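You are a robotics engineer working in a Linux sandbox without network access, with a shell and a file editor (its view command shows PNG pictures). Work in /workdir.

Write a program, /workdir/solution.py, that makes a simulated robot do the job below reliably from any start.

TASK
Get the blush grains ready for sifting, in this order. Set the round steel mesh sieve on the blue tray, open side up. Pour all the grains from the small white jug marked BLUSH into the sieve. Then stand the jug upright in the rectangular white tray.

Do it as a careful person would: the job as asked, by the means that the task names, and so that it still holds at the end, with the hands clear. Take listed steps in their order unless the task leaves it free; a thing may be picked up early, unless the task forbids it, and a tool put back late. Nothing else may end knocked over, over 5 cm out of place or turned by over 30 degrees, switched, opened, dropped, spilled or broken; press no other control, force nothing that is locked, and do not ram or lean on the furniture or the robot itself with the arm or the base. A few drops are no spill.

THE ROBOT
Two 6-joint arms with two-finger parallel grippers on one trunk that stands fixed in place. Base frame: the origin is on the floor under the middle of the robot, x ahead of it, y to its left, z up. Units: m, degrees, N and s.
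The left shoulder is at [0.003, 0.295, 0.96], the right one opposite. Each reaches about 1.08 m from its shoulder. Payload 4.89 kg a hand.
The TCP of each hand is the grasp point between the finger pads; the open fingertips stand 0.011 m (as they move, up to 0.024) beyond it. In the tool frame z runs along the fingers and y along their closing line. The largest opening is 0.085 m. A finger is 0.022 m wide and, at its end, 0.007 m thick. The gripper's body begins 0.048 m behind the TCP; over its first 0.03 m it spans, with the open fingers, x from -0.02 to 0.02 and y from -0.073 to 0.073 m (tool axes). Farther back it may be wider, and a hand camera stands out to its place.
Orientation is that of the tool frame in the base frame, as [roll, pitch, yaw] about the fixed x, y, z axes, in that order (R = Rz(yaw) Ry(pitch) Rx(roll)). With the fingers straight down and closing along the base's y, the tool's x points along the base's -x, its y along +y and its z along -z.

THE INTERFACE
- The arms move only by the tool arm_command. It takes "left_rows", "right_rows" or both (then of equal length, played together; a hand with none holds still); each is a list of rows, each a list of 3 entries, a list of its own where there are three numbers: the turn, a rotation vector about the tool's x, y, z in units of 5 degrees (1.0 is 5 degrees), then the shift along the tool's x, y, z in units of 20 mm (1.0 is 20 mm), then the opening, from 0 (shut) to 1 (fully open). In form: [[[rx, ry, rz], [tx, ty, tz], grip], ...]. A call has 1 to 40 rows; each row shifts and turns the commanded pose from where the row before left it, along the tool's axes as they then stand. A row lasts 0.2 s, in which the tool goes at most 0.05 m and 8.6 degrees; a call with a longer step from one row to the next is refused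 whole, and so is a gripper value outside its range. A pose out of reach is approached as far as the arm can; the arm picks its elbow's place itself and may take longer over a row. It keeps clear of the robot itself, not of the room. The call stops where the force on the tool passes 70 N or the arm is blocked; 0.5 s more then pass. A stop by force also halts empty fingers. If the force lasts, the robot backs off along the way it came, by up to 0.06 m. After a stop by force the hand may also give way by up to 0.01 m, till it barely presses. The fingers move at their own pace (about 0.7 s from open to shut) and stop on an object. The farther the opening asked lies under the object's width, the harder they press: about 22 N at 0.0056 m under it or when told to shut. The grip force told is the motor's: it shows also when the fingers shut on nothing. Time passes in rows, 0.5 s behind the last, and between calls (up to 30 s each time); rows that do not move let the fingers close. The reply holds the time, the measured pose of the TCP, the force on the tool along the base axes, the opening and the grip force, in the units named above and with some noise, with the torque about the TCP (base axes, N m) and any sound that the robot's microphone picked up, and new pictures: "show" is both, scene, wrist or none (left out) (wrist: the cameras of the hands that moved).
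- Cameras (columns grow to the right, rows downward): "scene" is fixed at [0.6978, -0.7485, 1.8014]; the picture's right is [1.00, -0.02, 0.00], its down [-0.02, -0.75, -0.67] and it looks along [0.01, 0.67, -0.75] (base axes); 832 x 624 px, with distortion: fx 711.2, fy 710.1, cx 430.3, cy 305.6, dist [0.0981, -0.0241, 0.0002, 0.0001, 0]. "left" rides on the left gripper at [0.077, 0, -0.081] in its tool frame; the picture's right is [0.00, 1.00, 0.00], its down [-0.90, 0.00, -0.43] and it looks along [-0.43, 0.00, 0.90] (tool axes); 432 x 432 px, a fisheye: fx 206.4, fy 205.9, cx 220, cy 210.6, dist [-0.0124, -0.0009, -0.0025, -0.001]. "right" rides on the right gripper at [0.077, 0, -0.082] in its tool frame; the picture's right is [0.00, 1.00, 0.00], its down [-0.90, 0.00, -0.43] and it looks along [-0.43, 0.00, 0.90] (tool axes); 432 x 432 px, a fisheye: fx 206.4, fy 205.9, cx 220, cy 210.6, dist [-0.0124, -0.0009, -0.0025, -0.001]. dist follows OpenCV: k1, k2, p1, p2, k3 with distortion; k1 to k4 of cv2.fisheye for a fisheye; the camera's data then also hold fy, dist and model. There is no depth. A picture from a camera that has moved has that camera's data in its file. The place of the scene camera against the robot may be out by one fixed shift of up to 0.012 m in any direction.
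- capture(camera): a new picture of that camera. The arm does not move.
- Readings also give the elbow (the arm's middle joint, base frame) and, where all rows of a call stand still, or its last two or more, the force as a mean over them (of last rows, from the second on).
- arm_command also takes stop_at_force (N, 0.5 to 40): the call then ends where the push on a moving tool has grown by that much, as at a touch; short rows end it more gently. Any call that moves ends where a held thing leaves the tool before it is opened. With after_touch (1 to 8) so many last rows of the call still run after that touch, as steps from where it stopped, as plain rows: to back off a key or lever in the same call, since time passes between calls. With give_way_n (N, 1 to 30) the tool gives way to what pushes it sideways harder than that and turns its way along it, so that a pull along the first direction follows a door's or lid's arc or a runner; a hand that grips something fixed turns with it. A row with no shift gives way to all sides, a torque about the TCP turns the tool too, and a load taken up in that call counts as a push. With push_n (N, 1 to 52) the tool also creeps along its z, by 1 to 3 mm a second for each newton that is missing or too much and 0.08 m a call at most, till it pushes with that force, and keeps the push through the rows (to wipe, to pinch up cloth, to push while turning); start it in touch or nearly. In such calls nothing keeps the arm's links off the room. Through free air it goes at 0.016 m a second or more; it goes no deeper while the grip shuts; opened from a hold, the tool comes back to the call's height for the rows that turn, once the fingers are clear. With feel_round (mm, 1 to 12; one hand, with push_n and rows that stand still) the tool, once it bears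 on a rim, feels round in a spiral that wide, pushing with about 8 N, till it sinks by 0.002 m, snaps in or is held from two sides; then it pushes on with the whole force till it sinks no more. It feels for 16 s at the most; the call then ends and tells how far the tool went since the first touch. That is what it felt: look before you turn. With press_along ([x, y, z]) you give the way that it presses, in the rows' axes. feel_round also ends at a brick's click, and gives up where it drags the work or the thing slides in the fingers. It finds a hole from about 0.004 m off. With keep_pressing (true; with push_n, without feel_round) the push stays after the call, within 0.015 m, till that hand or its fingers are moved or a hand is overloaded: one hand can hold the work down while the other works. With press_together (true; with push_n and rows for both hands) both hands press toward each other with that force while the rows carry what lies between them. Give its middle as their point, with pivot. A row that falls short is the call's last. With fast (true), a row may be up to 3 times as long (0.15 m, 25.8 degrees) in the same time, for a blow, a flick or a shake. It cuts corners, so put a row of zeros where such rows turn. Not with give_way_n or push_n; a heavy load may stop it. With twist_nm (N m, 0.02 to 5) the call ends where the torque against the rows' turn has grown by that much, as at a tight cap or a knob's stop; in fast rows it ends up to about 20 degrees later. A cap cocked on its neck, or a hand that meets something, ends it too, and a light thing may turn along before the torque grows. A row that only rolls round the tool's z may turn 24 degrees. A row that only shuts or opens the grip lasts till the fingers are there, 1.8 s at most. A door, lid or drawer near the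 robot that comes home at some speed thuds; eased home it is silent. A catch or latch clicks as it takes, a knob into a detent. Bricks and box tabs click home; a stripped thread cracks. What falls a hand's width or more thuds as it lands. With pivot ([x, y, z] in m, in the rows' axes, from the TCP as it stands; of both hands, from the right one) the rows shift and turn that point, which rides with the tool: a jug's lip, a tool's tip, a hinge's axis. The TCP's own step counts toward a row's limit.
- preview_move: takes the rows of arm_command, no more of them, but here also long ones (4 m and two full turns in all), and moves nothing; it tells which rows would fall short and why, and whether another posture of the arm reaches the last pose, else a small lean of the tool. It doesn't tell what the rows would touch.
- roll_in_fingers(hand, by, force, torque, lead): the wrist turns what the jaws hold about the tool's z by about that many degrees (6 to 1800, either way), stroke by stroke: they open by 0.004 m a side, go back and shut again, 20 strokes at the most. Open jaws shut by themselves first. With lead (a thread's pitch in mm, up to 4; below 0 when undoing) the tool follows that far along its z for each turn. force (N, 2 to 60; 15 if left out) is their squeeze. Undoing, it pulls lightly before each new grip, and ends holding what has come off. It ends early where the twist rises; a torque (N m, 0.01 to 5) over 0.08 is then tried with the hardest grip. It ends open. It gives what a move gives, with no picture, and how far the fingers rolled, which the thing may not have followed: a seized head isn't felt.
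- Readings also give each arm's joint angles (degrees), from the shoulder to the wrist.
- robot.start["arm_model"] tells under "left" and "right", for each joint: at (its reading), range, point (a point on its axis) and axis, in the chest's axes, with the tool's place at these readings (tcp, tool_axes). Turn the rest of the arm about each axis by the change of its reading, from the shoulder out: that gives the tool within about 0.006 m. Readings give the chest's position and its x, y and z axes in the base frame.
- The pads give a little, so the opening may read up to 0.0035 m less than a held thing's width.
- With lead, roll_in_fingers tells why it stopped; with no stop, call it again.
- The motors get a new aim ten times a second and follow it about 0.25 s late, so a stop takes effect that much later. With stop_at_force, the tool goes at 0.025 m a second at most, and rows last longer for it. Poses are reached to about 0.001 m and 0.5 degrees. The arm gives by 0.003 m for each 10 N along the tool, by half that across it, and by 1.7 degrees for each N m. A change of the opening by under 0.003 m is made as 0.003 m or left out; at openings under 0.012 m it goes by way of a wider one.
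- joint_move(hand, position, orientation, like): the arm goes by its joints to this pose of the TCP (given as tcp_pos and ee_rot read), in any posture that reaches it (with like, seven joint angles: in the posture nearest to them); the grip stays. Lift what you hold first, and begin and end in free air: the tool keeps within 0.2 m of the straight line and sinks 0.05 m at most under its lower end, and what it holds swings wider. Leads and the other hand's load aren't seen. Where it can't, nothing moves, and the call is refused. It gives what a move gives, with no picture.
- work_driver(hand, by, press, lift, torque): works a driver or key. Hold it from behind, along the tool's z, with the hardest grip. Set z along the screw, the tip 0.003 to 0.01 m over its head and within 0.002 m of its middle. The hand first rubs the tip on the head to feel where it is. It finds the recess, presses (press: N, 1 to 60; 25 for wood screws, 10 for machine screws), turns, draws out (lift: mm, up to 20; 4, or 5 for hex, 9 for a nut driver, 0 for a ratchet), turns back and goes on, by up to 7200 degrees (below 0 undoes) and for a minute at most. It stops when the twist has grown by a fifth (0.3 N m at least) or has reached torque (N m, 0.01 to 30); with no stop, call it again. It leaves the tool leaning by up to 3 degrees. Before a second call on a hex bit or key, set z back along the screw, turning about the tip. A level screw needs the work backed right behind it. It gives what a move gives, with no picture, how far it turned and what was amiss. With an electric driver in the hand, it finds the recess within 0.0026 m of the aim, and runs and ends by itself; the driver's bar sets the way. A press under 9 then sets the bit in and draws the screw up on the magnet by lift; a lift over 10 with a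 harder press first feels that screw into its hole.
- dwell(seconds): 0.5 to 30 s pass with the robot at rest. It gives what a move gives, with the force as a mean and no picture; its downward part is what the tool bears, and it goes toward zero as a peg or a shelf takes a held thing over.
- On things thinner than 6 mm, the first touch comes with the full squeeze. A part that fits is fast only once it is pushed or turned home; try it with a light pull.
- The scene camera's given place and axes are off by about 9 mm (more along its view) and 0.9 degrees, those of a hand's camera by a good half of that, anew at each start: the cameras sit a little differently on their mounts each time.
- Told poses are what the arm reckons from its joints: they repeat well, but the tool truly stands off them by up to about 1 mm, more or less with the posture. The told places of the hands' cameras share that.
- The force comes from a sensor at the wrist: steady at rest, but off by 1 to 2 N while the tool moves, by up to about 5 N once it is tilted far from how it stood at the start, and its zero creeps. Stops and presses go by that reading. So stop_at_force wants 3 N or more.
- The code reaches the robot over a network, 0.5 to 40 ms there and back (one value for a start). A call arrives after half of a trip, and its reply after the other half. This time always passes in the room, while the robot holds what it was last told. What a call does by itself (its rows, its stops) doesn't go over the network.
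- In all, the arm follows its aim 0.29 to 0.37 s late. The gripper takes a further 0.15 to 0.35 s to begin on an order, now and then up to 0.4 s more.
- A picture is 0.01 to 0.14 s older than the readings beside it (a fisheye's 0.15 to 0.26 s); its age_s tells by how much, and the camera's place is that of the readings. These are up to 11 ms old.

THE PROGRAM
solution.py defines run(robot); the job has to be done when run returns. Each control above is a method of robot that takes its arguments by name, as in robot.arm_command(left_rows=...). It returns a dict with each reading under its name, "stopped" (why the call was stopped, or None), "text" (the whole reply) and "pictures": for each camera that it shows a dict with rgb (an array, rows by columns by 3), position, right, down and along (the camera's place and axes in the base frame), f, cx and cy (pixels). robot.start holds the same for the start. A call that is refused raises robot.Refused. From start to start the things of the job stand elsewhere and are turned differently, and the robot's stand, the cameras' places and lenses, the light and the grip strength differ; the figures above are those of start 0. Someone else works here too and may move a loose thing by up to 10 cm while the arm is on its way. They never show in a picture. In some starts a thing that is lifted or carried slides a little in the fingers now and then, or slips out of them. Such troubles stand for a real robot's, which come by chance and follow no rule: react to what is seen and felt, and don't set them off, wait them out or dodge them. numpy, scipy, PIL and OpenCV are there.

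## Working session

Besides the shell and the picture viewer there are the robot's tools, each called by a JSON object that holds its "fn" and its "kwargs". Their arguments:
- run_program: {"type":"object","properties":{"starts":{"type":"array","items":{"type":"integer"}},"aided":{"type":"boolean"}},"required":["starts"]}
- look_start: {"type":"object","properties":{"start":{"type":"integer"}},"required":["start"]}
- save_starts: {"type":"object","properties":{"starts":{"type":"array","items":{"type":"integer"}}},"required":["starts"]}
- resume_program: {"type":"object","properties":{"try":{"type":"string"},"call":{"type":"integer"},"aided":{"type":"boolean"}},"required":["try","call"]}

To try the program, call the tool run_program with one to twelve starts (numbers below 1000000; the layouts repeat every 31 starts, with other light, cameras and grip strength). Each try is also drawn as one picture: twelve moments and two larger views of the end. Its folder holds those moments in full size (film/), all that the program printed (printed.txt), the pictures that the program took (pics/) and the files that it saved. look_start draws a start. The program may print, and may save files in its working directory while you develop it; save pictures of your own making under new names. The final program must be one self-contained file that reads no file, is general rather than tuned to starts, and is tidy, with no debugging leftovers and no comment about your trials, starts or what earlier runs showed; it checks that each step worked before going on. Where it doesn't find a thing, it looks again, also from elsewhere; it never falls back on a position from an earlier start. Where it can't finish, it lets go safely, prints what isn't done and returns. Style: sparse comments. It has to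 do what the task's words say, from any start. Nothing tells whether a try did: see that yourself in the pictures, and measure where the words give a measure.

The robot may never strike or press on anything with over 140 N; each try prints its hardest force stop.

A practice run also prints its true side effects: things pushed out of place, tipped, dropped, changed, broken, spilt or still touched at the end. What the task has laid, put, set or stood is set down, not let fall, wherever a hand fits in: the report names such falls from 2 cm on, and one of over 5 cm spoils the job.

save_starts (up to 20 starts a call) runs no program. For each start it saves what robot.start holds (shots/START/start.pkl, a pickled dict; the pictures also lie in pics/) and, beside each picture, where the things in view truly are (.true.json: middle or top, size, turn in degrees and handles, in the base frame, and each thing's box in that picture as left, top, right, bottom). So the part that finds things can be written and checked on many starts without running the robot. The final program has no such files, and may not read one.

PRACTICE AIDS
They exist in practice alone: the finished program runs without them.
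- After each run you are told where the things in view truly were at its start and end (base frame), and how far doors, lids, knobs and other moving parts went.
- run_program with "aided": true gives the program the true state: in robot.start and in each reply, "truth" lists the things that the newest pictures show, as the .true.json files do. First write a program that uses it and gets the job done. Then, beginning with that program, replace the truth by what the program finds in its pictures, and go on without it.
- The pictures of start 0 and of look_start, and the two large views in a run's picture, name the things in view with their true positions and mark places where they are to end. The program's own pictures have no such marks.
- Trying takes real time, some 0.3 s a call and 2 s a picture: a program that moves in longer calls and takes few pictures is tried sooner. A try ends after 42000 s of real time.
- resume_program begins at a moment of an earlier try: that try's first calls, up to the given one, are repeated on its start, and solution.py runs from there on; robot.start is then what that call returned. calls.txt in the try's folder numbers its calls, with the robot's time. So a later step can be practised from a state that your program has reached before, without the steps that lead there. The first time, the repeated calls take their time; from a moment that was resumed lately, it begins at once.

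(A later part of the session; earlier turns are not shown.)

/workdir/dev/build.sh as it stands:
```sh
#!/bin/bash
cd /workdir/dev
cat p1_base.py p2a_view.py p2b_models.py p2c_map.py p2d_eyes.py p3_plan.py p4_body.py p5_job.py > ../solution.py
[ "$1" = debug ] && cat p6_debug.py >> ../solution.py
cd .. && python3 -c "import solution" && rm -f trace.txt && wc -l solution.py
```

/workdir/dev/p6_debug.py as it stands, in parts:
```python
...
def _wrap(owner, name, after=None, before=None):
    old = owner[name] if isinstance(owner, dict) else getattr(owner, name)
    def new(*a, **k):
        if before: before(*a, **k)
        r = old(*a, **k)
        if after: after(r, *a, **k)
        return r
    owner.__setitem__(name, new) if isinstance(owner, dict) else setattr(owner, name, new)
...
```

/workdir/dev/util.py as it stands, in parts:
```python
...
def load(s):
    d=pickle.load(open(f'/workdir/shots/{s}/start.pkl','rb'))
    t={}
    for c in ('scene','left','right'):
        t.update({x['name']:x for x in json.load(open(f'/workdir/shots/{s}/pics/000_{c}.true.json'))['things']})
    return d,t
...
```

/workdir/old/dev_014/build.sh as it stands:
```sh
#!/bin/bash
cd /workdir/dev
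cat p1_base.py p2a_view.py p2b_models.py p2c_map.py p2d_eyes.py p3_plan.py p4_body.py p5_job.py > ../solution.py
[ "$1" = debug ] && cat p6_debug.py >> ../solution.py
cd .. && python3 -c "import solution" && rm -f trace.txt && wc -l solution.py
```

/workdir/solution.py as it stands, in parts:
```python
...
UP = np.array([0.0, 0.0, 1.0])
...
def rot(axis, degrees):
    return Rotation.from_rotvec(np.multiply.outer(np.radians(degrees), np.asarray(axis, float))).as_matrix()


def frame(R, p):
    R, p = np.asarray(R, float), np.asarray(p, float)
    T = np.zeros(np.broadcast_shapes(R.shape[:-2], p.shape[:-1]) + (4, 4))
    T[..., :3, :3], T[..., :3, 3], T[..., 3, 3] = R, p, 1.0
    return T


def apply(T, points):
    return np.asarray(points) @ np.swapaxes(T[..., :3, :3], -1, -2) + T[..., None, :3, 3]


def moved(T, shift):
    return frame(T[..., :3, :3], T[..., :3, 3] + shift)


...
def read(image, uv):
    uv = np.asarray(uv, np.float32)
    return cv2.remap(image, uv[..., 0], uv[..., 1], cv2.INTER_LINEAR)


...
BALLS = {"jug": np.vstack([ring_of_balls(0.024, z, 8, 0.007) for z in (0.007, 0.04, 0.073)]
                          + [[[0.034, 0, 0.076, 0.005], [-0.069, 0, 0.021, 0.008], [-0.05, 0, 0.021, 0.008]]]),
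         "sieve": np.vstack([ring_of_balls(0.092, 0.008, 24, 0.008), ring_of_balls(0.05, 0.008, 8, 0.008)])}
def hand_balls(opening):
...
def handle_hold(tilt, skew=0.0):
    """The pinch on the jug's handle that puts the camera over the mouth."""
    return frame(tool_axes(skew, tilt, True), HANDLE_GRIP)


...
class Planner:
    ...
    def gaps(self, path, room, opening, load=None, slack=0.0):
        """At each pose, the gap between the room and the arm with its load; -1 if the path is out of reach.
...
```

```bash
cd /workdir; cat dev/p4_body.py dev/p5_job.py
```

```text
# ---------------------------------------------------------------- motion

class Arm:
    """Moves one arm along paths of tool poses, and takes its camera's pictures."""

    def __init__(self, robot, side):
        self.robot, self.side, self.state = robot, side, robot.start
        self.kin = Kinematics(robot.start, side)
        self.aim = FULL_OPENING
        self.mount = (np.eye(4), 0.0)

    @property
    def pose(self):
        R = Rotation.from_euler("xyz", self.state[self.side + "_ee_rot"], degrees=True).as_matrix()
        return frame(R, self.state[self.side + "_tcp_pos"])

    @property
    def opening(self):
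        return self.state[self.side + "_opening"]

    def command(self, steps, **options):
        """Plays steps, each a motion of the tool in its own frame. Gives the reason for a stop, or None."""
        turns = Rotation.from_matrix(steps[:, :3, :3]).as_rotvec(degrees=True) / 5
        grip = float(np.clip(self.aim / FULL_OPENING, 0, 1))
        rows = [[turn.tolist(), (shift / 0.02).tolist(), grip] for turn, shift in zip(turns, steps[:, :3, 3])]
        self.state = self.robot.arm_command(**{self.side + "_rows": rows}, **options)
        return self.state["stopped"]

    def set_opening(self, opening):
        self.aim = opening
        self.command(np.array([np.eye(4)] * 2))

    def wait(self, seconds):
        self.state = self.robot.dwell(seconds=seconds)

    def follow(self, path, step=0.035, turn=6.0, touch=None):
        """Plays a path with gentle starts and stops. With `touch` (N), tells whether a touch ended it."""
        path = np.vstack([self.pose[None], path])
        legs = np.linalg.inv(path[:-1]) @ path[1:]
        cost = np.max([np.linalg.norm(legs[:, :3, 3], axis=1) / step,
                       np.degrees(Rotation.from_matrix(legs[:, :3, :3]).magnitude()) / turn,
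                       np.abs(np.diff(self.kin.solve(path)[0], axis=0)).max(1) / 9.0], 0)
        clock = np.append(0, np.cumsum(cost + 1e-6))
        calls = int(np.ceil(clock[-1] / 36))
        share = clock[-1] / calls
        count = int(np.ceil(share)) + 2
        speed = np.minimum(np.minimum(np.arange(count) + 1, count - np.arange(count)), 3.0)
        while speed.max() * share / speed.sum() > 1.2:
            speed = np.insert(speed, len(speed) // 2, speed.max())
        for k in range(calls):
            marks = sample(path, np.interp(share * (k + np.cumsum(speed) / speed.sum()), clock, np.arange(len(path))))
            steps = np.linalg.inv(np.vstack([self.pose[None], marks[:-1]])) @ marks
            stopped = self.command(steps, **({"stop_at_force": touch} if touch else {}))
            if stopped and touch:
                return True
            if stopped:
                raise Trouble(f"the {self.side} arm {stopped}")
            distance, angle = apart(self.pose, marks[-1])
            if distance > 0.01 or angle > 4:
                raise Trouble(f"the {self.side} arm fell short by {distance:.3f} m and {angle:.0f} degrees")
        return False

    def go(self, pose, **options):
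        return self.follow(line(self.pose, pose), **options)

    def look(self):
        picture = self.robot.capture(camera=self.side)["pictures"][self.side]
        if self.mount[1] < 0.85 and self.opening > FULL_OPENING - 0.001:
            self.mount = best([self.mount, find_mount(View(picture, self.pose, self.opening))])
        return View(picture, self.pose, self.opening, self.mount[0])


def need(plan, trouble):
    if plan is None:
        raise Trouble(trouble)
    return plan


class Hand(Arm):
    """An arm that takes things, pours and sets things down, looking before each step."""

    def __init__(self, robot, side, scene):
        super().__init__(robot, side)
        self.scene, self.plan = scene, Planner(self.kin)
        self.grasp = self.hold = None

    @property
    def holding(self):
        return self.grasp is not None and self.opening > self.grasp.narrowest

    def room(self):
        return self.scene.room(self.grasp.thing)

    def travel(self, goal, opening=FULL_OPENING):
        distance, angle = apart(self.pose, goal)
        if distance > 0.002 or angle > 1 or opening != self.aim:
            path = self.plan.travel(self.pose, goal, self.scene.room(), max(opening, self.opening))
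            self.aim = opening
            self.follow(need(path, f"the {self.side} arm finds no free way"))

    def park(self):
        self.travel(frame(tool_axes(0), self.kin.shoulder + self.kin.mirror * [0.33, -0.1, 0.25]))

    def withdraw(self):
        """Backs the hand away from what is between its fingers."""
        for goal in (backed(self.pose, APPROACH), moved(self.pose, APPROACH * UP)):
            rises = goal[2, 3] > self.pose[2, 3] + 0.005
            if rises and self.plan.gaps(line(self.pose, goal), self.scene.room(), self.opening, slack=2.5).min() > -0.03:
                self.go(goal, step=0.02)
                return

    def survey(self, shift):
        """Pictures from three places over this arm's side of the bench."""
        views, outward = [], -self.kin.mirror[1]
        for x, y, tilt in LOOKOUTS:
            R = tool_axes(-1.5 * outward * tilt, tilt, tilt > 0)
            self.travel(frame(R, np.array([x, outward * y, BENCH_HEIGHT + 0.34]) + shift - R @ CAMERA_PLACE))
            views.append(self.look())
        return views

    def look_at(self, name):
        """Finds a thing anew from near its last place, and gives the picture."""
        point = self.scene.things[name][:3, 3] + 0.04 * UP
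        self.travel(need(self.plan.viewpoint(self.pose, point, self.scene.room()), f"the {NAMES[name]} is out of sight"))
        view = self.look()
        self.scene.track(name, view)
        return view

    def measure(self, *others):
        """Checks that the thing is still held; measures how it sits in the fingers, and where the others are."""
        name, view = self.grasp.thing, self.look()
        if not self.holding:
            raise Trouble(f"the {NAMES[name]} has slipped out")
        pose, quality = fit_in_hand(name, view, self.pose @ np.linalg.inv(self.hold))
        if quality > FOUND[name]:
            self.hold = np.linalg.inv(pose) @ self.pose
        self.scene.things[name] = self.pose @ np.linalg.inv(self.hold)
        for other in others:
            self.scene.track(other, view, held=[name])
        return view

    def grip(self, grasp, choose):
        """Grips a thing; `choose` gives a hold for the place where it is now."""
        name, things = grasp.thing, self.scene.things
        for _ in range(5):
            hold, expected = need(choose(), f"the {NAMES[name]} can't be taken as it is"), things[name]
            self.travel(backed(expected @ hold, APPROACH), grasp.opening)
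            self.scene.track(name, self.look())
            distance, angle = apart(expected, things[name])
            if distance < 0.008 and angle < 7:
                break
        else:
            raise Trouble(f"the {NAMES[name]} isn't where it was")
        self.go(backed(things[name] @ hold, APPROACH - 0.01))
        if self.go(things[name] @ hold, touch=6):
            raise Trouble(f"the fingers met something on their way to the {NAMES[name]}")
        self.set_opening(0.0)
        if not grasp.narrowest < self.opening < grasp.widest:
            self.set_opening(grasp.opening)
            raise Trouble(f"the fingers missed the {NAMES[name]}")
        self.grasp, self.hold = grasp, shut_hold(grasp, hold)
        self.measure()

    def lift(self):
        self.go(moved(self.pose, self.grasp.lift * UP), step=0.015)
        self.measure()

    def set_down(self, stands, *base):
        """Carries the held thing to one of `stands()`, which go with the thing `base` if given, and lets it go."""
        name, things = self.grasp.thing, self.scene.things
        for _ in range(4):
            route = self.plan.route(self.grasp, self.pose, self.hold, self.room(), stands())
            path, stand = need(route, f"no way is free to set the {NAMES[name]} down")
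            self.follow(path, 0.022, 4.5)
            expected = [things[other][:3, 3] for other in base]
            self.measure(*base)
            shift = sum((things[other][:3, 3] - was for other, was in zip(base, expected)), np.zeros(3))
            if np.linalg.norm(shift) < 0.01 and self.lower(moved(stand, shift) @ self.hold):
                self.release()
                return self.scene.track(name, self.look())
        raise Trouble(f"the {NAMES[name]} doesn't come to rest in its place")

    def lower(self, goal):
        """Lowers the held thing till it touches. Tells whether it rests at the goal; if not, it is lifted again."""
        start, over = self.pose, moved(goal, HOVER * UP)
        gaps = self.plan.gaps(line(start, over), self.room(), self.grasp.widest, carried(self.grasp.thing, self.hold), 2.5)
        if gaps.min() < 0.002:
            return False
        touched = self.go(over, step=0.015, touch=8) or self.go(moved(goal, -0.012 * UP), step=0.004, touch=4)
        if not self.holding:
            raise Trouble(f"the {NAMES[self.grasp.thing]} has slipped out")
        if touched and self.pose[2, 3] < goal[2, 3] + 0.012:
            return True
        self.follow(line(self.pose, moved(self.pose, max(over[2, 3] - self.pose[2, 3], 0) * UP), start), 0.015)
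        self.measure()
        return False

    def release(self):
        self.wait(0.5)
        self.scene.things[self.grasp.thing] = self.pose @ np.linalg.inv(self.hold)
        self.set_opening(self.grasp.opening)
        self.grasp = None
        self.withdraw()

    def pour(self):
        """Tips the held jug over the sieve, farther each time while grains are left. Tells whether it is empty."""
        path, angles, tip = need(self.plan.pour(self.pose, self.hold, self.room()), "the jug doesn't get to the sieve")
        ready = max(angles[0], 60)
        self.follow(np.vstack([path, tip[angles <= ready]]), 0.02, 4)
        self.measure("sieve")
        for last in POUR_ANGLES:
            if not self.scene.sieve_rests():
                raise Trouble("the sieve no longer rests on the blue tray")
            plan = self.plan.pour(self.pose, self.hold, self.room(), (ready,), last)
            path, _, tip = need(plan, "the jug can't be tipped far enough")
            self.follow(path, 0.015, 3)
            self.follow(tip, 0.01, 2)
            self.wait(2.0)
            self.follow(tip[::-1], 0.02, 4)
            if not self.scene.grains_in("jug", self.measure()):
                return True
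        return False

    def let_go(self):
        """Sets down on the bench what the hand still holds, and takes the hand clear."""
        if self.grasp:
            self.wait(1.5)  # empty fingers shut meanwhile
        if self.holding:
            name = self.grasp.thing
            try:
                self.measure()
                self.set_down(lambda: self.plan.bench_stands(name, self.scene.things[name], self.room()))
            except (Trouble, self.robot.Refused):
                if self.holding:
                    self.go(moved(self.pose, (BENCH_HEIGHT - self.pose[2, 3]) * UP), touch=5)
                    self.release()
        if self.grasp:
            x, y = (self.pose @ np.linalg.inv(self.hold))[:2, 3]
            self.scene.things[self.grasp.thing], self.grasp = upright(x, y, BENCH_HEIGHT, 0), None
        for _ in range(3):
            if self.pose[2, 3] < BENCH_HEIGHT + 0.17:
                self.withdraw()


# ---------------------------------------------------------------- the job

class Job:
    """Does the first step that is still open; after any trouble it looks over the whole bench again."""

    def __init__(self, robot):
        self.scene = Scene()
        self.hands = [Hand(robot, side, self.scene) for side in SIDES]
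        self.failures = (Trouble, robot.Refused)
        self.surveys = self.pours = 0
        self.emptied = self.inspected = self.grains_seen = False

    def next_step(self):
        if self.scene.map is None:
            return self.survey if self.surveys < MOST_VAIN_SURVEYS else None
        if not self.scene.sieve_seated():
            return self.seat_sieve
        if self.must_pour() or not self.scene.jug_stands_in_tray():
            return self.serve_jug
        return None if self.inspected else self.inspect

    def must_pour(self):
        return not self.emptied and self.pours < 2

    def nearest(self, name):
        return sorted(self.hands, key=lambda hand: np.linalg.norm(hand.kin.shoulder - self.scene.things[name][:3, 3]))

    def alone(self, hand):
        """Parks the other hand, so that this one has the bench to itself."""
        for other in self.hands:
            if other is not hand:
                other.park()
        self.inspected = False
        return hand

    def survey(self):
        """Finds all the things, from other places than before if the last survey led to nothing."""
        shift = 0.04 * (heading(180.0 + 100 * self.surveys) - UP) if self.surveys else np.zeros(3)
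        self.surveys += 1
        views = [view for hand in self.hands for view in self.alone(hand).survey(shift)]
        for name in NAMES:
            try:
                self.scene.locate(name, views)
            except Trouble:
                if name not in self.scene.things:
                    raise
                self.alone(self.nearest(name)[0]).look_at(name)
        self.scene.map = BenchMap(views, self.scene.things)
        self.scene.front = self.scene.map.front

    def take(self, hand, grasp, choose):
        self.alone(hand).grip(grasp, choose)
        self.surveys = 0
        hand.lift()

    def move(self, grasp, holds, choices, *base):
        """Takes a thing by one of `holds(hand)` to the first of the `choices` of stands that a hand gets it to."""
        name, scene = grasp.thing, self.scene

        def hold_for(hand, stands):
            return hand.plan.first_hold(grasp, scene.things[name], holds(hand), scene.room(name), stands())

        able = (way for stands in choices for way in itertools.product(self.nearest(name), [stands]) if hold_for(*way) is not None)
        hand, stands = need(next(able, None), f"neither hand can move the {NAMES[name]}")
        self.take(hand, grasp, lambda: hold_for(hand, stands))
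        hand.set_down(stands, *base)

    def seat_sieve(self):
        scene = self.scene
        self.move(WALL, lambda hand: hand.plan.wall_holds(scene.things["sieve"], scene.seats()[0]), [scene.seats], "blue")

    def turn_jug(self, taker):
        """Stands the jug on the bench so that the hand `taker` gets at its handle; a fallen one may take two moves."""
        things, room = self.scene.things, self.scene.room("jug")
        choices = [lambda: taker.plan.handy_stands(things["jug"], room)]
        if lean(things["jug"]) > 45:
            choices += [lambda: taker.plan.bench_stands("jug", things["jug"], room),
                        lambda: taker.plan.handy_stands(things["jug"], room, still_lying=True)]
        self.move(BODY, lambda hand: body_holds(things["jug"]), choices)

    def serve_jug(self):
        scene = self.scene
        ways = ((hand, hand.plan.handle_tilts(scene.room("jug"), self.must_pour())) for hand in self.nearest("white"))
        hand, tilts = need(next((way for way in ways if way[1]), None), "neither hand reaches the jug's next place")

        def choose():
            return hand.plan.handle_grip(scene.things["jug"], scene.room("jug"), tilts)

        if choose() is None:
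            return self.turn_jug(hand)
        self.take(hand, HANDLE, choose)
        if self.must_pour():
            self.emptied = hand.pour()
            self.pours += 1
        hand.set_down(lambda: hand.plan.tray_stands(hand.hold, hand.room()), "white")

    def inspect(self):
        hand = self.alone(self.nearest("jug")[0])
        view = hand.look_at("sieve")
        self.scene.track("blue", view)
        self.grains_seen = self.scene.grains_in("sieve", view)
        self.inspected = True

    def work(self):
        for step in itertools.islice(iter(self.next_step, None), MOST_STEPS):
            try:
                step()
            except self.failures as trouble:
                print(f"Trouble: {trouble}")
                self.with_both_hands(Hand.let_go)
                self.scene.map = None
        self.with_both_hands(Hand.park)

    def with_both_hands(self, action):
        for hand in self.hands:
            try:
                action(hand)
            except self.failures as trouble:
                print(f"Trouble: {trouble}")

    def not_done(self):
        if len(self.scene.things) < len(NAMES):
            return [f"the {NAMES[name]} wasn't found" for name in NAMES if name not in self.scene.things]
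        checks = {"the sieve isn't on the blue tray": self.scene.sieve_seated(),
                  "the jug isn't poured out": self.emptied,
                  "no grains were seen in the sieve": self.grains_seen,
                  "the jug doesn't stand in the white tray": self.scene.jug_stands_in_tray()}
        return [text for text, holds in checks.items() if not holds]


def run(robot):
    job = Job(robot)
    job.work()
    open_points = job.not_done()
    print("Not done: " + "; ".join(open_points) if open_points else "Done.")
```

```bash
cd /workdir; cat dev/p6_debug.py; cat tmp/drops.json; cat dev/logs.py; cat tmp/t11.py; cat dev/digest.py
```

```text
import pickle, traceback, time as _time
_f = open("trace.txt", "w"); _log = []; _T = {}; _now = [0.0]
_TRUE = {'sieve': 'test sieve', 'jug': 'blush jug', 'blue': 'catch tray', 'white': 'tray'}
def _note(*a): print(f"[{_now[0]:.0f}]", *a, file=_f, flush=True)
def _err(n, P):
    t = _T.get(_TRUE[n])
    if P is None: return ""
    s = f"at {P[:3, 3].round(3).tolist()} lean {lean(P):.0f}"
    if t is None: return s
    c = apply(P, {"sieve": [0, 0, .025], "jug": [-.0195, 0, .04], "blue": [0, 0, .025], "white": [0, 0, .02]}[n])[0]
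    e = (c - t["centre"]) * 1000
    a = wrap(bearing(P[:3, 0]) - t["yaw"]); a = 0 if n == "sieve" else a if n == "jug" else wrap(2 * a) / 2
    return s + f" | err {e.round(0).tolist()} yaw {a:.0f} truelean {t['tilt']}" + (" BAD" if np.abs(e).max() > 9 else "")
def _wrap(owner, name, after=None, before=None):
    old = owner[name] if isinstance(owner, dict) else getattr(owner, name)
    def new(*a, **k):
        if before: before(*a, **k)
        r = old(*a, **k)
        if after: after(r, *a, **k)
        return r
    owner.__setitem__(name, new) if isinstance(owner, dict) else setattr(owner, name, new)
class _Spy:
    def __init__(s, r): s.r = r; s.start = r.start; s.Refused = r.Refused
    def __getattr__(s, n):
        def f(**k):
            r = getattr(s.r, n)(**k); _now[0] = r.get("t", _now[0])
            _T.update({t["name"]: t for t in r.get("truth") or []})
            if r.get("stopped"): _note("STOP", r["stopped"][:90])
            if n == "capture": s.pic = r["pictures"][k["camera"]]
            return r
        return f
def _looked(v, a):
    _log.append(dict(side=a.side, tag="", pic=a.robot.pic, state={k: x for k, x in a.state.items() if k not in ("pictures", "text", "truth")}, truth=dict(_T), mount=a.mount[0],
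                     things=dict(a.scene.things), hold=a.hold, grasp=a.grasp and tuple(a.grasp)))
_wrap(Arm, "look", _looked)
_wrap(Scene, "search", lambda r, s, n, views, *a: _note(f"  #{len(_log) - 1} search {n} x{len(views)} q {r[1]:.2f}", _err(n, r[0])))
_wrap(globals(), "fit_in_hand", lambda r, n, v, P: _note(f"  #{len(_log) - 1} in hand {n} q {r[1]:.2f} moved {np.round(apart(P, r[0]), 3).tolist()}", _err(n, r[0])))
_wrap(View, "grains", lambda r, *a: _note(f"  grains {r:.3f}"))
for _n in ("grip", "set_down", "pour", "let_go", "release"):
    _wrap(Hand, _n, before=lambda h, *a, _n=_n: _note("take" if _n == "grip" else _n, h.side, a[0].thing + str(a[0].lift) if _n == "grip" else "", "open", h.opening))
_wrap(Hand, "lower", lambda r, h, goal: _note("  lowered", r, ((h.pose[:3, 3] - goal[:3, 3]) * 1000).round(0).tolist(), "F", h.state[h.side + "_force"]))
_wrap(Job, "survey", before=lambda j: _note("SURVEY", f"cpu {_time.process_time():.0f}"))
_wrap(Trouble, "__init__", before=lambda t, m: _note("TROUBLE", m[:110]))
import os, json
_sab = {"n": 0, "mode": None}
_follow = Arm.follow
def _dropping(a, path, *x, **k):
    m = _sab["mode"]
    if m and getattr(a, "grasp", None) is {"jug": HANDLE, "sieve": WALL}[m[0]]:
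        _sab["n"] += 1
        if _sab["n"] - 1 == m[1]:
            _sab["mode"] = None
            if len(m) > 3:
                room = a.room(); jug = a.scene.things["jug"]; load = carried("jug", a.hold); way = None
                for spot in room.spots(jug[:3, 3], 0.06)[:60:2]:
                    for turn in (0, 20, -20, 40, -40, 60, -60, 90, -90, 120, -120):
                        goal = (frame(rot(UP, m[3] + turn) @ rot([0, 1, 0], 75) @ rot(UP, m[4]), spot + 0.045 * UP - 0.04 * heading(m[3] + turn)) if m[4] else frame(rot(UP, m[3] + turn) @ rot([0, 1, 0], -26), spot + 0.022 * UP)) @ a.hold
                        if way is None and a.plan.gaps(goal[None], room, 0.03, load)[0] > 0.004:
                            way = a.plan.swing(a.pose, moved(goal, 0.1 * UP), room, 0.03, load, load[:, :3].mean(0), (0.3, 1))
                            if way is not None: way = np.vstack([way, line(way[-1], goal)])
                _follow(a, way, 0.02, 4); a.set_opening(0.04); a.wait(0.5); a.go(backed(a.pose, 0.08)); a.go(moved(a.pose, 0.05 * UP))
            else:
                _follow(a, path[:max(int(len(path) * m[2]), 2)], *x, **k)
            _note("DROP", m, a.pose[:3, 3].round(3).tolist())
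            a.set_opening(0.03); a.wait(0.5); a.set_opening(0.0)
            raise Trouble("dropped for a test")
    return _follow(a, path, *x, **k)
Arm.follow = _dropping
_run = run
def run(robot):
    if os.path.exists("/workdir/tmp/drops.json"):
        modes = json.load(open("/workdir/tmp/drops.json"))
        _sab["mode"] = modes[int(os.getcwd().split("start")[-1]) % len(modes)]
    try: _run(_Spy(robot))
    except Exception: _note(traceback.format_exc()); print("CRASH", traceback.format_exc()[-300:])
    _note("END", f"cpu {_time.process_time():.0f}")
    pickle.dump(_log, open("log.pkl", "wb"))
[["jug",1,0,0,0],["jug",1,0,90,0],["jug",1,0,-90,0],["jug",1,0,180,0],null,["jug",5,0.75],["jug",3,0.5],["jug",5,0.9]]
exec(open('/workdir/dev/surv.py').read())
def getlog(r): return pickle.load(open(f'/workdir/runs/{r}/log.pkl','rb'))
def view_of(l): return mkview(l,l['mount'])
def shown(l,items=(),scale=1.0,label=''):
    v=view_of(l); im=np.ascontiguousarray(v.rgb[:,:,::-1].astype(np.uint8))
    for n,P,col,*vv in items:
        w=vv[0] if vv else v
        pts=w.outline(MODELS[n],P)[0]
        if len(pts): draw(im,aspic(v),pts,col)
    cv2.putText(im,label,(4,16),0,0.5,(0,255,255),1)
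    return cv2.resize(im,None,fx=scale,fy=scale,interpolation=cv2.INTER_CUBIC) if scale!=1 else im
exec(open('/workdir/dev/logs.py').read())
def rep(tag,P,q,l):
    t=l['truth']['blush jug']; print(tag,round(q,2),((apply(P,[-.0195,0,.04])[0]-t['centre'])*1000).round(),round(wrap(bearing(P[:3,0])-t['yaw'])),round(lean(P)),t['tilt'],round(time.time()-t0,1))
for r,ks in (('016_start108',(18,32,39,46,53,60,67)),('016_start110',(20,28,36)),('015_start93',(19,)),('015_start99',(24,)),('014_start87',(21,))):
    log=getlog(r)
    for k in ks:
        sc=Scene(); sc.things=dict(log[min(k,32) if '108' in r else k]['things']); sc.front=0.52; t0=time.time()
        P,q=sc.search('jug',[view_of(l) for l in log[k-5:k+1]],WHOLE_BENCH,0.1,()); rep(f'{r} {k}',P,q,log[k])
log=getlog('016_start108')
for k in (33,40,47,54,61,68):
    sc=Scene(); sc.things=dict(log[32]['things']); sc.front=0.52; t0=time.time()
    old=sc.search; sc.search=lambda *a:(lambda r:(rep(f'near {k}',*r,log[k]),r)[1])(old(*a))
    try: sc.track('jug',view_of(log[k]))
    except Trouble: pass
import sys,glob,re,collections
Q=collections.defaultdict(list)
for f in sorted(glob.glob(f'/workdir/runs/{sys.argv[1]}/trace.txt')):
    out=[]
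    for l in open(f):
        l=l.rstrip(); m=re.search(r'(search|in hand) (\w+) (x\d+ )?q ([\d.]+)',l); flag=False
        if m:
            q=float(m[4]); Q[m[1]+' '+m[2]+' '+(m[3] or '')].append(q); flag=q<0.42 or 'BAD' in l
            mv=re.search(r'moved \[([\d.]+), ([\d.]+)\]',l)
            if mv and float(mv[2])>9: flag=True
        if flag or re.search('DROP|TROUBLE|lowered False|take|END|Trace|Error',l) or ('STOP' in l and 'changed by as much' not in l): out.append(l[:165])
    print('==',f.split('/')[3]); print('\n'.join(out))
for k,v in sorted(Q.items()): print(k,len(v),min(v),sorted(v)[len(v)//2])
```

```bash
cd /workdir; python3 - <<'E'
p='dev/p6_debug.py'; s=open(p).read()
s=s.replace("rot([0, 1, 0], -26), spot + 0.022 * UP))","rot([0, 1, 0], -27), spot + 0.032 * UP))")
s=s.replace("a.plan.gaps(goal[None], room, 0.03, load)[0] > 0.004:","a.plan.gaps(moved(goal, 0.01 * UP)[None], room, 0.03, load)[0] > 0.004:")
open(p,'w').write(s)
E
grep -n "Error" runs/017_start11[2-5]/trace.txt | head; tail -5 runs/017_start112/trace.txt
python3 - <<'E'
import numpy as np, sys
sys.path.insert(0,'/workdir')
from solution import *
for ang,z in ((-26,0.022),(-27,0.032),(-27,0.025)):
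    P=frame(rot([0,1,0],ang),[0,0,z]); b=BALLS['jug']; print(ang,z,(apply(P,b[:,:3])[:,2]-b[:,3]).min())
    T=P@handle_hold(40); hb=hand_balls(0.03); print((apply(T,hb[:,:3])[:,2]-hb[:,3]).min())
E
```

```text
runs/017_start112/trace.txt:72:ValueError: all the input arrays must have same number of dimensions, but the array at index 0 has 3 dimension(s) and the array at index 1 has 2 dimension(s)
runs/017_start113/trace.txt:48:ValueError: all the input arrays must have same number of dimensions, but the array at index 0 has 3 dimension(s) and the array at index 1 has 2 dimension(s)
runs/017_start114/trace.txt:48:ValueError: all the input arrays must have same number of dimensions, but the array at index 0 has 3 dimension(s) and the array at index 1 has 2 dimension(s)
runs/017_start115/trace.txt:48:ValueError: all the input arrays must have same number of dimensions, but the array at index 0 has 3 dimension(s) and the array at index 1 has 2 dimension(s)
    return _nx.concatenate(arrs, 0, dtype=dtype, casting=casting)
           ~~~~~~~~~~~~~~~^^^^^^^^^^^^^^^^^^^^^^^^^^^^^^^^^^^^^^^
ValueError: all the input arrays must have same number of dimensions, but the array at index 0 has 3 dimension(s) and the array at index 1 has 2 dimension(s)

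[212] END cpu 30
-26 0.022 0.002627065843836162
0.024029354423396914
-27 0.032 0.011385792525926999
0.03077852922457538
-27 0.025 0.004385792525926999
0.023778529224575382
```

```bash
cd /workdir; cat dev/surv.py | head -40; grep -n "search jug\|TROUBLE\|DROP" runs/017_start119/trace.txt | head -30; echo '[["jug",1,0,0,0],["jug",1,0,90,0],["jug",1,0,-90,0],["jug",1,0,180,0]]' > tmp/drops.json; dev/build.sh debug
```

```text
__name__='x'
exec(open('/workdir/dev/truthfit.py').read())
Mf=pickle.load(open('/workdir/tmp/mountsf.pkl','rb'))
def surveys():
    for r in sorted(glob.glob('/workdir/runs/009*/log.pkl')+glob.glob('/workdir/runs/010*/log.pkl')):
        s=int(r.split('start')[1].split('/')[0]); log=pickle.load(open(r,'rb'))
        yield s,[mkview(l,Mf[s,l['side']]) for l in log],log[-1]['truth']
def err(n,f,p):
    a=wrap(bearing(f[:3,0])-bearing(p[:3,0]))
    a=0 if n=='sieve' else a if n=='jug' else wrap(2*a)/2
    return np.linalg.norm(f[:2,3]-p[:2,3])*1000,a
3:[35]   #5 search jug x6 q 0.51 at [0.736, 0.231, 0.88] lean 0 | err [1.0, -2.0, 0.0] yaw 0 truelean 0
18:[92]   #11 search jug x1 q 0.77 at [0.736, 0.232, 0.88] lean 0 | err [1.0, -1.0, 0.0] yaw -0 truelean 0
27:[138] DROP ['jug', 5, 0.9] [0.883, 0.12, 1.042]
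28:[143] TROUBLE dropped for a test
33:[183]   #21 search jug x6 q 0.08 at [0.938, 0.141, 0.88] lean 0 | err [3.0, 97.0, -8.0] yaw -60 truelean 87 BAD
34:[183] TROUBLE the jug isn't seen
35:[211]   #22 search jug x1 q 0.08 at [0.929, 0.143, 0.88] lean 0 | err [-6.0, 97.0, -8.0] yaw -53 truelean 87 BAD
36:[211] TROUBLE the jug isn't seen
41:[253]   #28 search jug x6 q 0.08 at [0.933, 0.14, 0.88] lean 0 | err [-3.0, 94.0, -8.0] yaw -54 truelean 87 BAD
42:[253] TROUBLE the jug isn't seen
43:[281]   #29 search jug x1 q 0.09 at [0.928, 0.141, 0.88] lean 0 | err [-7.0, 93.0, -8.0] yaw -50 truelean 87 BAD
44:[281] TROUBLE the jug isn't seen
49:[322]   #35 search jug x6 q 0.09 at [0.933, 0.136, 0.88] lean 0 | err [-2.0, 94.0, -8.0] yaw -65 truelean 87 BAD
50:[322] TROUBLE the jug isn't seen
51:[352]   #36 search jug x1 q 0.09 at [0.928, 0.14, 0.88] lean 0 | err [-7.0, 99.0, -8.0] yaw -70 truelean 87 BAD
52:[352] TROUBLE the jug isn't seen
57:[396]   #42 search jug x6 q 0.06 at [0.93, 0.147, 0.88] lean 0 | err [-5.0, 100.0, -8.0] yaw -52 truelean 87 BAD
58:[396] TROUBLE the jug isn't seen
59:[425]   #43 search jug x1 q 0.45 at [0.726, 0.149, 0.914] lean 91 | err [-213.0, 143.0, -14.0] yaw -55 truelean 87 BAD
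63:[448]   #44 search jug x1 q 0.06 at [0.731, 0.151, 0.909] lean 90 | err [-206.0, 145.0, -6.0] yaw -52 truelean 87 BAD
64:[448] TROUBLE the jug isn't seen
69:[490]   #50 search jug x6 q 0.12 at [0.724, 0.151, 0.912] lean 84 | err [-177.0, 149.0, -13.0] yaw 126 truelean 87 BAD
70:[490] TROUBLE the jug isn't seen
71:[518]   #51 search jug x1 q 0.29 at [0.724, 0.148, 0.914] lean 91 | err [-186.0, 144.0, -31.0] yaw 124 truelean 87 BAD
72:[518] TROUBLE the jug isn't seen
77:[556]   #57 search jug x6 q 0.10 at [0.73, 0.148, 0.911] lean 92 | err [-172.0, 146.0, -19.0] yaw 127 truelean 87 BAD
78:[556] TROUBLE the jug isn't seen
79:[582]   #58 search jug x1 q 0.24 at [0.728, 0.148, 0.914] lean 91 | err [-202.0, 142.0, -32.0] yaw -53 truelean 87 BAD
80:[582] TROUBLE the jug isn't seen
1457 solution.py
```

{"fn": "run_program", "kwargs": {"starts": [112,113,114,115], "aided": true}}

```text
start 112: the program ran to its end; ended at 257 s after 92 calls; force stops 0; side effects: none; picture: runs/018_start112/film.png
truly, at the start (base frame, m): test sieve middle [0.592, -0.123, 0.905], turned 83.0 degrees; catch tray middle [0.836, -0.052, 0.905], turned 5.0 degrees; blush jug middle [0.679, 0.278, 0.92], turned -121.0 degrees; tray middle [0.954, 0.295, 0.9], turned -81.0 degrees
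truly, at the end (base frame, m): test sieve middle [0.837, -0.052, 0.955], turned 74.0 degrees; catch tray middle [0.836, -0.052, 0.905], turned 5.0 degrees; blush jug middle [0.954, 0.294, 0.924], turned -17.0 degrees; tray middle [0.954, 0.295, 0.9], turned -81.0 degrees; beaker middle [0.559, 0.52, 0.925], turned -171.0 degrees; bench brush middle [0.75, -0.45, 0.919], turned -175.0 degrees; weighing dish middle [0.62, 0.71, 0.89], turned -180.0 degrees
truly, parts that move: stirrer plate stir dial turns from 0 (shut) to 180 (open) degrees: 0 at the start, 0 to 0 on the way, 0 at the end; stirrer plate heat dial turns from 270 (shut) to 0 (open) degrees: 270 at the start, 270 to 270 on the way, 270 at the end
Trouble: dropped for a test
Done.

start 113: the program ran to its end; ended at 242 s after 91 calls; force stops 0; side effects: none; picture: runs/018_start113/film.png
truly, at the start (base frame, m): test sieve middle [0.801, -0.274, 0.905], turned -75.0 degrees; catch tray middle [0.736, -0.025, 0.905], turned 92.0 degrees; blush jug middle [0.623, 0.241, 0.92], turned 51.0 degrees; tray middle [0.944, 0.219, 0.9], turned 14.0 degrees; bench brush middle [0.749, -0.5, 0.919], turned -175.0 degrees
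truly, at the end (base frame, m): test sieve middle [0.736, -0.024, 0.955], turned -70.0 degrees; catch tray middle [0.736, -0.025, 0.905], turned 92.0 degrees; blush jug middle [0.945, 0.22, 0.924], turned -18.0 degrees; tray middle [0.944, 0.219, 0.9], turned 14.0 degrees; weighing dish middle [0.62, 0.66, 0.89], turned 180.0 degrees; bench brush middle [0.749, -0.5, 0.919], turned -175.0 degrees
truly, parts that move: stirrer plate stir dial turns from 0 (shut) to 180 (open) degrees: 0 at the start, 0 to 0 on the way, 0 at the end; stirrer plate heat dial turns from 270 (shut) to 0 (open) degrees: 270 at the start, 270 to 270 on the way, 270 at the end; lab balance side door slides from 0 (shut) to 108 (open) mm: 0 at the start, 0 to 0 on the way, 0 at the end
Trouble: dropped for a test
Done.

start 114: the program ran to its end; ended at 253 s after 93 calls; force stops 0; side effects: none; picture: runs/018_start114/film.png
truly, at the start (base frame, m): test sieve middle [0.694, -0.274, 0.905], turned 166.0 degrees; catch tray middle [0.816, 0.068, 0.905], turned 86.0 degrees; blush jug middle [0.582, 0.188, 0.92], turned 48.0 degrees; tray middle [1.042, 0.279, 0.9], turned -175.0 degrees; bench brush middle [0.749, -0.45, 0.919], turned -175.0 degrees
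truly, at the end (base frame, m): test sieve middle [0.814, 0.07, 0.955], turned 168.0 degrees; catch tray middle [0.816, 0.068, 0.905], turned 86.0 degrees; blush jug middle [1.041, 0.279, 0.924], turned -13.0 degrees; tray middle [1.042, 0.279, 0.9], turned -175.0 degrees; beaker middle [0.64, 0.451, 0.925], turned -172.0 degrees; bench brush middle [0.749, -0.45, 0.919], turned -175.0 degrees; weighing dish middle [0.62, 0.71, 0.89], turned 180.0 degrees
truly, parts that move: stirrer plate stir dial turns from 0 (shut) to 180 (open) degrees: 0 at the start, 0 to 0 on the way, 0 at the end; stirrer plate heat dial turns from 270 (shut) to 0 (open) degrees: 270 at the start, 270 to 270 on the way, 270 at the end
Trouble: dropped for a test
Done.

start 115: the program ran to its end; ended at 244 s after 92 calls; force stops 0; side effects: none; picture: runs/018_start115/film.png
truly, at the start (base frame, m): test sieve middle [0.681, -0.24, 0.905], turned 80.0 degrees; catch tray middle [0.698, 0.034, 0.905], turned 19.0 degrees; blush jug middle [0.625, 0.328, 0.92], turned 169.0 degrees; tray middle [0.995, 0.22, 0.9], turned 15.0 degrees; bench brush middle [0.749, -0.45, 0.919], turned -175.0 degrees; beaker middle [0.541, 0.52, 0.925], turned -172.0 degrees
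truly, at the end (base frame, m): test sieve middle [0.699, 0.033, 0.955], turned 85.0 degrees; catch tray middle [0.698, 0.034, 0.905], turned 19.0 degrees; blush jug middle [0.993, 0.221, 0.924], turned -19.0 degrees; tray middle [0.995, 0.22, 0.9], turned 15.0 degrees; beaker middle [0.541, 0.52, 0.925], turned -172.0 degrees; bench brush middle [0.749, -0.45, 0.919], turned -175.0 degrees; weighing dish middle [0.62, 0.71, 0.89], turned 180.0 degrees
truly, parts that move: stirrer plate stir dial turns from 0 (shut) to 180 (open) degrees: 0 at the start, 0 to 0 on the way, 0 at the end; stirrer plate heat dial turns from 270 (shut) to 0 (open) degrees: 270 at the start, 270 to 270 on the way, 270 at the end
Trouble: dropped for a test
Done.
```

```bash
cd /workdir; for s in 112 113 114 115; do echo == $s; grep -A14 "DROP" runs/018_start$s/trace.txt | grep -v "sieve\|blue\|white" | cut -c1-170; done
```

```text
== 112
[117] DROP ['jug', 1, 0, 0, 0] [0.517, 0.204, 1.025]
[121] TROUBLE dropped for a test
[121] let_go left  open 0.0
[125] let_go right  open 0.0853
[125] SURVEY cpu 20
[162]   #19 search jug x6 q 0.55 at [0.658, 0.26, 0.88] lean 0 | err [1.0, 1.0, 0.0] yaw -0 truelean 0
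[184] take left jug0.125 open 0.0853
[191]   #20 search jug x1 q 0.78 at [0.659, 0.258, 0.88] lean 0 | err [1.0, -0.0, 0.0] yaw -0 truelean 0
[197]   #21 in hand jug q 0.80 moved [0.002, 1.636] at [0.659, 0.259, 0.881] lean 1 | err [1.0, 1.0, 0.0] yaw 0 truelean 0
[200]   #22 in hand jug q 0.81 moved [0.004, 2.296] at [0.656, 0.258, 1.003] lean 1 | err [1.0, 1.0, -0.0] yaw -0 truelean 2
[200] pour left  open 0.0115
[208]   #23 in hand jug q 0.79 moved [0.007, 3.962] at [0.87, -0.141, 1.031] lean 71 | err [1.0, 0.0, -1.0] yaw -1 truelean 73
== 113
[112] DROP ['jug', 1, 0, 90, 0] [0.583, 0.111, 1.022]
[117] TROUBLE dropped for a test
[117] let_go left  open 0.0
[123] let_go right  open 0.0848
[123] SURVEY cpu 25
[158]   #19 search jug x6 q 0.56 at [0.635, 0.256, 0.88] lean 0 | err [-1.0, 2.0, -0.0] yaw -2 truelean 0
[170] take left jug0.125 open 0.0851
[175]   #20 search jug x1 q 0.74 at [0.636, 0.256, 0.88] lean 0 | err [1.0, 1.0, 0.0] yaw -0 truelean 0
[181]   #21 in hand jug q 0.75 moved [0.001, 1.461] at [0.638, 0.256, 0.881] lean 2 | err [1.0, 1.0, 0.0] yaw 0 truelean 0
[184]   #22 in hand jug q 0.63 moved [0.001, 0.706] at [0.637, 0.256, 1.006] lean 1 | err [0.0, 0.0, 1.0] yaw -0 truelean 0
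[184] pour left  open 0.0115
[191]   #23 in hand jug q 0.70 moved [0.001, 0.643] at [0.772, -0.118, 1.033] lean 60 | err [-0.0, 1.0, -0.0] yaw -2 truelean 61
== 114
[113] DROP ['jug', 1, 0, -90, 0] [0.484, 0.124, 1.021]
[117] TROUBLE dropped for a test
[117] let_go left  open 0.0
[123] let_go right  open 0.0853
[123] SURVEY cpu 23
[160]   #19 search jug x6 q 0.49 at [0.621, 0.2, 0.88] lean 0 | err [2.0, 1.0, 0.0] yaw 0 truelean 0
[182] take left jug0.125 open 0.0848
[188]   #20 search jug x1 q 0.77 at [0.619, 0.2, 0.88] lean 0 | err [0.0, 1.0, 0.0] yaw 0 truelean 0
[195]   #21 in hand jug q 0.82 moved [0.001, 0.408] at [0.619, 0.201, 0.88] lean 0 | err [0.0, 1.0, 0.0] yaw 0 truelean 0
[198]   #22 in hand jug q 0.82 moved [0.001, 0.353] at [0.619, 0.201, 1.005] lean 0 | err [1.0, -0.0, -0.0] yaw 0 truelean 0
[198] pour left  open 0.0115
[209]   #23 in hand jug q 0.71 moved [0.004, 2.29] at [0.911, 0.034, 1.035] lean 77 | err [1.0, 0.0, 0.0] yaw 4 truelean 78
== 115
[114] DROP ['jug', 1, 0, 180, 0] [0.551, 0.195, 1.022]
[119] TROUBLE dropped for a test
[119] let_go left  open 0.0
[124] let_go right  open 0.0851
[124] SURVEY cpu 25
[161]   #19 search jug x6 q 0.57 at [0.63, 0.329, 0.88] lean 0 | err [-1.0, 2.0, 0.0] yaw -4 truelean 0
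[173] take left jug0.125 open 0.0847
[178]   #20 search jug x1 q 0.74 at [0.629, 0.328, 0.88] lean 0 | err [-0.0, -0.0, 0.0] yaw -1 truelean 0
[184]   #21 in hand jug q 0.75 moved [0.001, 0.608] at [0.629, 0.329, 0.88] lean 0 | err [0.0, 0.0, -0.0] yaw 0 truelean 0
[188]   #22 in hand jug q 0.76 moved [0.001, 0.47] at [0.629, 0.328, 1.005] lean 1 | err [0.0, -0.0, 0.0] yaw 0 truelean 0
[188] pour left  open 0.0118
[194]   #23 in hand jug q 0.77 moved [0.0, 0.092] at [0.75, -0.054, 1.032] lean 60 | err [0.0, 0.0, 0.0] yaw 2 truelean 60
```

```bash
cd /workdir; sed -n 1,60p runs/016_start108/trace.txt | cut -c1-150; sed -n 40,75p runs/016_start108/calls.txt | cut -c1-140
```

```text
[0] SURVEY cpu 0
[37]   #5 search sieve x6 q 0.64 at [0.664, -0.327, 0.88] lean 0 | err [0.0, -1.0, 0.0] yaw 0 truelean 0
[37]   #5 search jug x6 q 0.54 at [0.689, 0.29, 0.88] lean 0 | err [1.0, 1.0, 0.0] yaw -1 truelean 0
[37]   #5 search blue x6 q 0.63 at [0.78, -0.034, 0.88] lean 0 | err [0.0, 1.0, 0.0] yaw -0 truelean 0
[37]   #5 search white x6 q 0.68 at [1.043, 0.081, 0.88] lean 0 | err [1.0, -2.0, 0.0] yaw -0 truelean 0
[37] take right sieve0.08 open 0.0852
[54]   #6 search sieve x1 q 0.61 at [0.662, -0.326, 0.88] lean 0 | err [-2.0, -0.0, 0.0] yaw 0 truelean 0
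[60]   #7 in hand sieve q 0.50 moved [0.012, 6.841] at [0.658, -0.314, 0.881] lean 1 | err [2.0, -3.0, 1.0] yaw 0 truelean 0
[63]   #8 in hand sieve q 0.63 moved [0.002, 1.09] at [0.657, -0.313, 0.958] lean 2 | err [0.0, 1.0, 0.0] yaw 0 truelean 1
[63] set_down right  open 0.0036
[67]   #9 in hand sieve q 0.65 moved [0.0, 0.365] at [0.78, -0.035, 0.955] lean 0 | err [0.0, -0.0, 1.0] yaw 0 truelean 1
[71] STOP stopped in row 9 (right hand): the force on the tool changed by as much as was asked; the 
[71]   lowered True [-0.0, 0.0, 2.0] F [1.2, 0.4, -1.4]
[71] release right  open 0.0036
[75]   #10 search sieve x1 q 0.65 at [0.782, -0.033, 0.93] lean 0 | err [2.0, 1.0, 0.0] yaw 0 truelean 0
[81] take left jug0.125 open 0.0852
[88]   #11 search jug x1 q 0.74 at [0.69, 0.289, 0.88] lean 0 | err [1.0, -0.0, 0.0] yaw -1 truelean 0
[94]   #12 in hand jug q 0.81 moved [0.001, 0.907] at [0.69, 0.29, 0.881] lean 1 | err [1.0, 0.0, 0.0] yaw -0 truelean 0
[96] STOP stopped in row 8 (left hand): the held thing left the tool; the commanded pose is now the 
[96] TROUBLE the left arm stopped in row 8 (left hand): the held thing left the tool; the commanded pose is now the measure
[96] let_go left  open 0.0
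[100] let_go right  open 0.0848
[100] SURVEY cpu 17
[137]   #18 search sieve x6 q 0.63 at [0.78, -0.034, 0.93] lean 0 | err [-0.0, 0.0, 0.0] yaw 0 truelean 0
[137]   #18 search jug x6 q 0.47 at [0.613, 0.298, 0.911] lean 91 | err [-1.0, 2.0, 4.0] yaw -2 truelean 88
[137]   #18 search blue x6 q 0.59 at [0.78, -0.035, 0.88] lean 0 | err [-0.0, -0.0, 0.0] yaw -0 truelean 0
[137]   #18 search white x6 q 0.70 at [1.043, 0.081, 0.88] lean 0 | err [1.0, -2.0, 0.0] yaw -0 truelean 0
[154] take left jug0.04 open 0.0852
[158]   #19 search jug x1 q 0.61 at [0.613, 0.298, 0.909] lean 88 | err [-1.0, 1.0, 2.0] yaw -1 truelean 88
[159]   #20 search jug x1 q 0.62 at [0.613, 0.298, 0.909] lean 88 | err [-1.0, 1.0, 2.0] yaw -1 truelean 88
[166]   #21 in hand jug q 0.38 moved [0.003, 3.495] at [0.614, 0.299, 0.905] lean 85 | err [0.0, 1.0, 1.0] yaw -0 truelean 88
[168]   #22 in hand jug q 0.54 moved [0.012, 9.983] at [0.613, 0.301, 0.934] lean 75 | err [-1.0, 3.0, -3.0] yaw -3 truelean 88
[168] set_down left  open 0.0568
[174]   #23 in hand jug q 0.43 moved [0.006, 5.57] at [0.639, 0.295, 0.917] lean 5 | err [2.0, 2.0, -3.0] yaw 0 truelean 13
[178] STOP stopped in row 10 (left hand): the force on the tool changed by as much as was asked; the 
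[178]   lowered True [-0.0, 1.0, 0.0] F [-0.6, -0.1, 0.0]
[178] release left  open 0.0568
[182]   #24 search jug x1 q 0.41 at [0.636, 0.29, 0.88] lean 0 | err [2.0, -1.0, 0.0] yaw -1 truelean 0
[182] take left jug0.125 open 0.0852
[198]   #25 search jug x1 q 0.76 at [0.635, 0.29, 0.88] lean 0 | err [1.0, -1.0, 0.0] yaw -1 truelean 0
[205]   #26 in hand jug q 0.82 moved [0.002, 0.968] at [0.635, 0.29, 0.881] lean 1 | err [1.0, -1.0, 0.0] yaw 0 truelean 0
[207] STOP stopped in row 8 (left hand): the held thing left the tool; the commanded pose is now the 
[207] TROUBLE the left arm stopped in row 8 (left hand): the held thing left the tool; the commanded pose is now the measure
[207] let_go left  open 0.0
[211] let_go right  open 0.0848
[211] SURVEY cpu 34
[247]   #32 search sieve x6 q 0.65 at [0.78, -0.033, 0.93] lean 0 | err [-0.0, 1.0, 0.0] yaw 0 truelean 0
[247]   #32 search jug x6 q 0.08 at [0.636, 0.287, 0.88] lean 0 | err [56.0, -26.0, 1.0] yaw 31 truelean 23 BAD
[247] TROUBLE the jug isn't seen
[267]   #33 search jug x1 q 0.09 at [0.634, 0.285, 0.88] lean 0 | err [53.0, -26.0, 1.0] yaw 23 truelean 23 BAD
[267] TROUBLE the jug isn't seen
[267] let_go left  open 0.0852
[267] let_go right  open 0.0848
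[267] SURVEY cpu 49
[304]   #39 search sieve x6 q 0.64 at [0.779, -0.034, 0.93] lean 0 | err [-1.0, -0.0, 0.0] yaw 0 truelean 0
[304]   #39 search jug x6 q 0.10 at [0.629, 0.297, 0.88] lean 0 | err [49.0, -17.0, 1.0] yaw 34 truelean 23 BAD
[304] TROUBLE the jug isn't seen
[323]   #40 search jug x1 q 0.10 at [0.635, 0.286, 0.88] lean 0 | err [54.0, -25.0, 1.0] yaw 25 truelean 23 BAD
[323] TROUBLE the jug isn't seen
[323] let_go left  open 0.0852
40 100.0 s arm_command
41 101.3 s arm_command
42 108.2 s arm_command
43 108.2 s capture
44 111.0 s arm_command
45 111.0 s capture
46 117.3 s arm_command
47 117.3 s capture
48 123.7 s arm_command
49 128.2 s arm_command
50 128.2 s capture
51 131.0 s arm_command
52 131.0 s capture
53 137.4 s arm_command
54 137.4 s capture
55 154.2 s arm_command
56 157.5 s arm_command
57 157.5 s capture
58 158.9 s arm_command
59 159.0 s capture
60 160.4 s arm_command
61 163.4 s arm_command
62 165.8 s arm_command
63 165.8 s capture
64 167.6 s arm_command
65 167.6 s capture
66 173.6 s arm_command
67 173.7 s capture
68 175.1 s arm_command
69 177.6 s arm_command
70 178.6 s dwell
71 180.3 s arm_command
72 182.2 s arm_command
73 182.2 s capture
74 192.6 s arm_command
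75 198.4 s arm_command
```

```bash
cd /workdir; sed -n 80,92p runs/016_start108/calls.txt; rm tmp/drops.json
cat >> dev/p6_debug.py <<'E'
if os.path.exists("/workdir/tmp/seed.pkl"):
    _wrap(Scene, "__init__", lambda r, s: s.things.update(pickle.load(open("/workdir/tmp/seed.pkl", "rb"))))
E
python3 - <<'E'
import pickle
log=pickle.load(open('/workdir/runs/016_start108/log.pkl','rb'))
pickle.dump(log[27]['things'],open('/workdir/tmp/seed.pkl','wb')); print({k:v[:3,3].round(3) for k,v in log[27]['things'].items()})
E
dev/build.sh debug
```

```text
80 204.6 s capture
81 206.8 s arm_command
82 208.8 s dwell
83 210.7 s arm_command
84 217.5 s arm_command
85 217.5 s capture
86 220.3 s arm_command
87 220.3 s capture
88 226.7 s arm_command
89 226.8 s capture
90 233.1 s arm_command
91 237.6 s arm_command
92 237.6 s capture
{'sieve': array([ 0.78 , -0.034,  0.93 ]), 'jug': array([0.635, 0.29 , 0.88 ]), 'blue': array([ 0.78 , -0.035,  0.88 ]), 'white': array([1.043, 0.081, 0.88 ])}
1459 solution.py
```

{"fn": "resume_program", "kwargs": {"try": "016_start108", "call": 83, "aided": true}}

```text
start 108: the program ran to its end; ended at 429 s after 75 calls; force stops 0; side effects: none; picture: runs/019_start108/film.png
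truly, at the start (base frame, m): test sieve middle [0.664, -0.326, 0.905], turned 75.0 degrees; catch tray middle [0.78, -0.035, 0.905], turned -100.0 degrees; blush jug middle [0.67, 0.284, 0.92], turned 17.0 degrees; tray middle [1.042, 0.083, 0.9], turned -171.0 degrees
truly, at the end (base frame, m): test sieve middle [0.78, -0.034, 0.955], turned 83.0 degrees; catch tray middle [0.78, -0.035, 0.905], turned -100.0 degrees; blush jug middle [1.042, 0.084, 0.924], turned -23.0 degrees; tray middle [1.042, 0.083, 0.9], turned -171.0 degrees; weighing dish middle [0.62, 0.66, 0.89], turned -180.0 degrees; bench brush middle [0.75, -0.5, 0.919], turned -175.0 degrees
truly, parts that move: stirrer plate stir dial turns from 0 (shut) to 180 (open) degrees: 0 at the start, 0 to 0 on the way, 0 at the end; stirrer plate heat dial turns from 270 (shut) to 0 (open) degrees: 270 at the start, 270 to 270 on the way, 270 at the end; lab balance side door slides from 0 (shut) to 108 (open) mm: 0 at the start, 0 to 0 on the way, 0 at the end
Trouble: the jug doesn't get to the sieve
Done.
```

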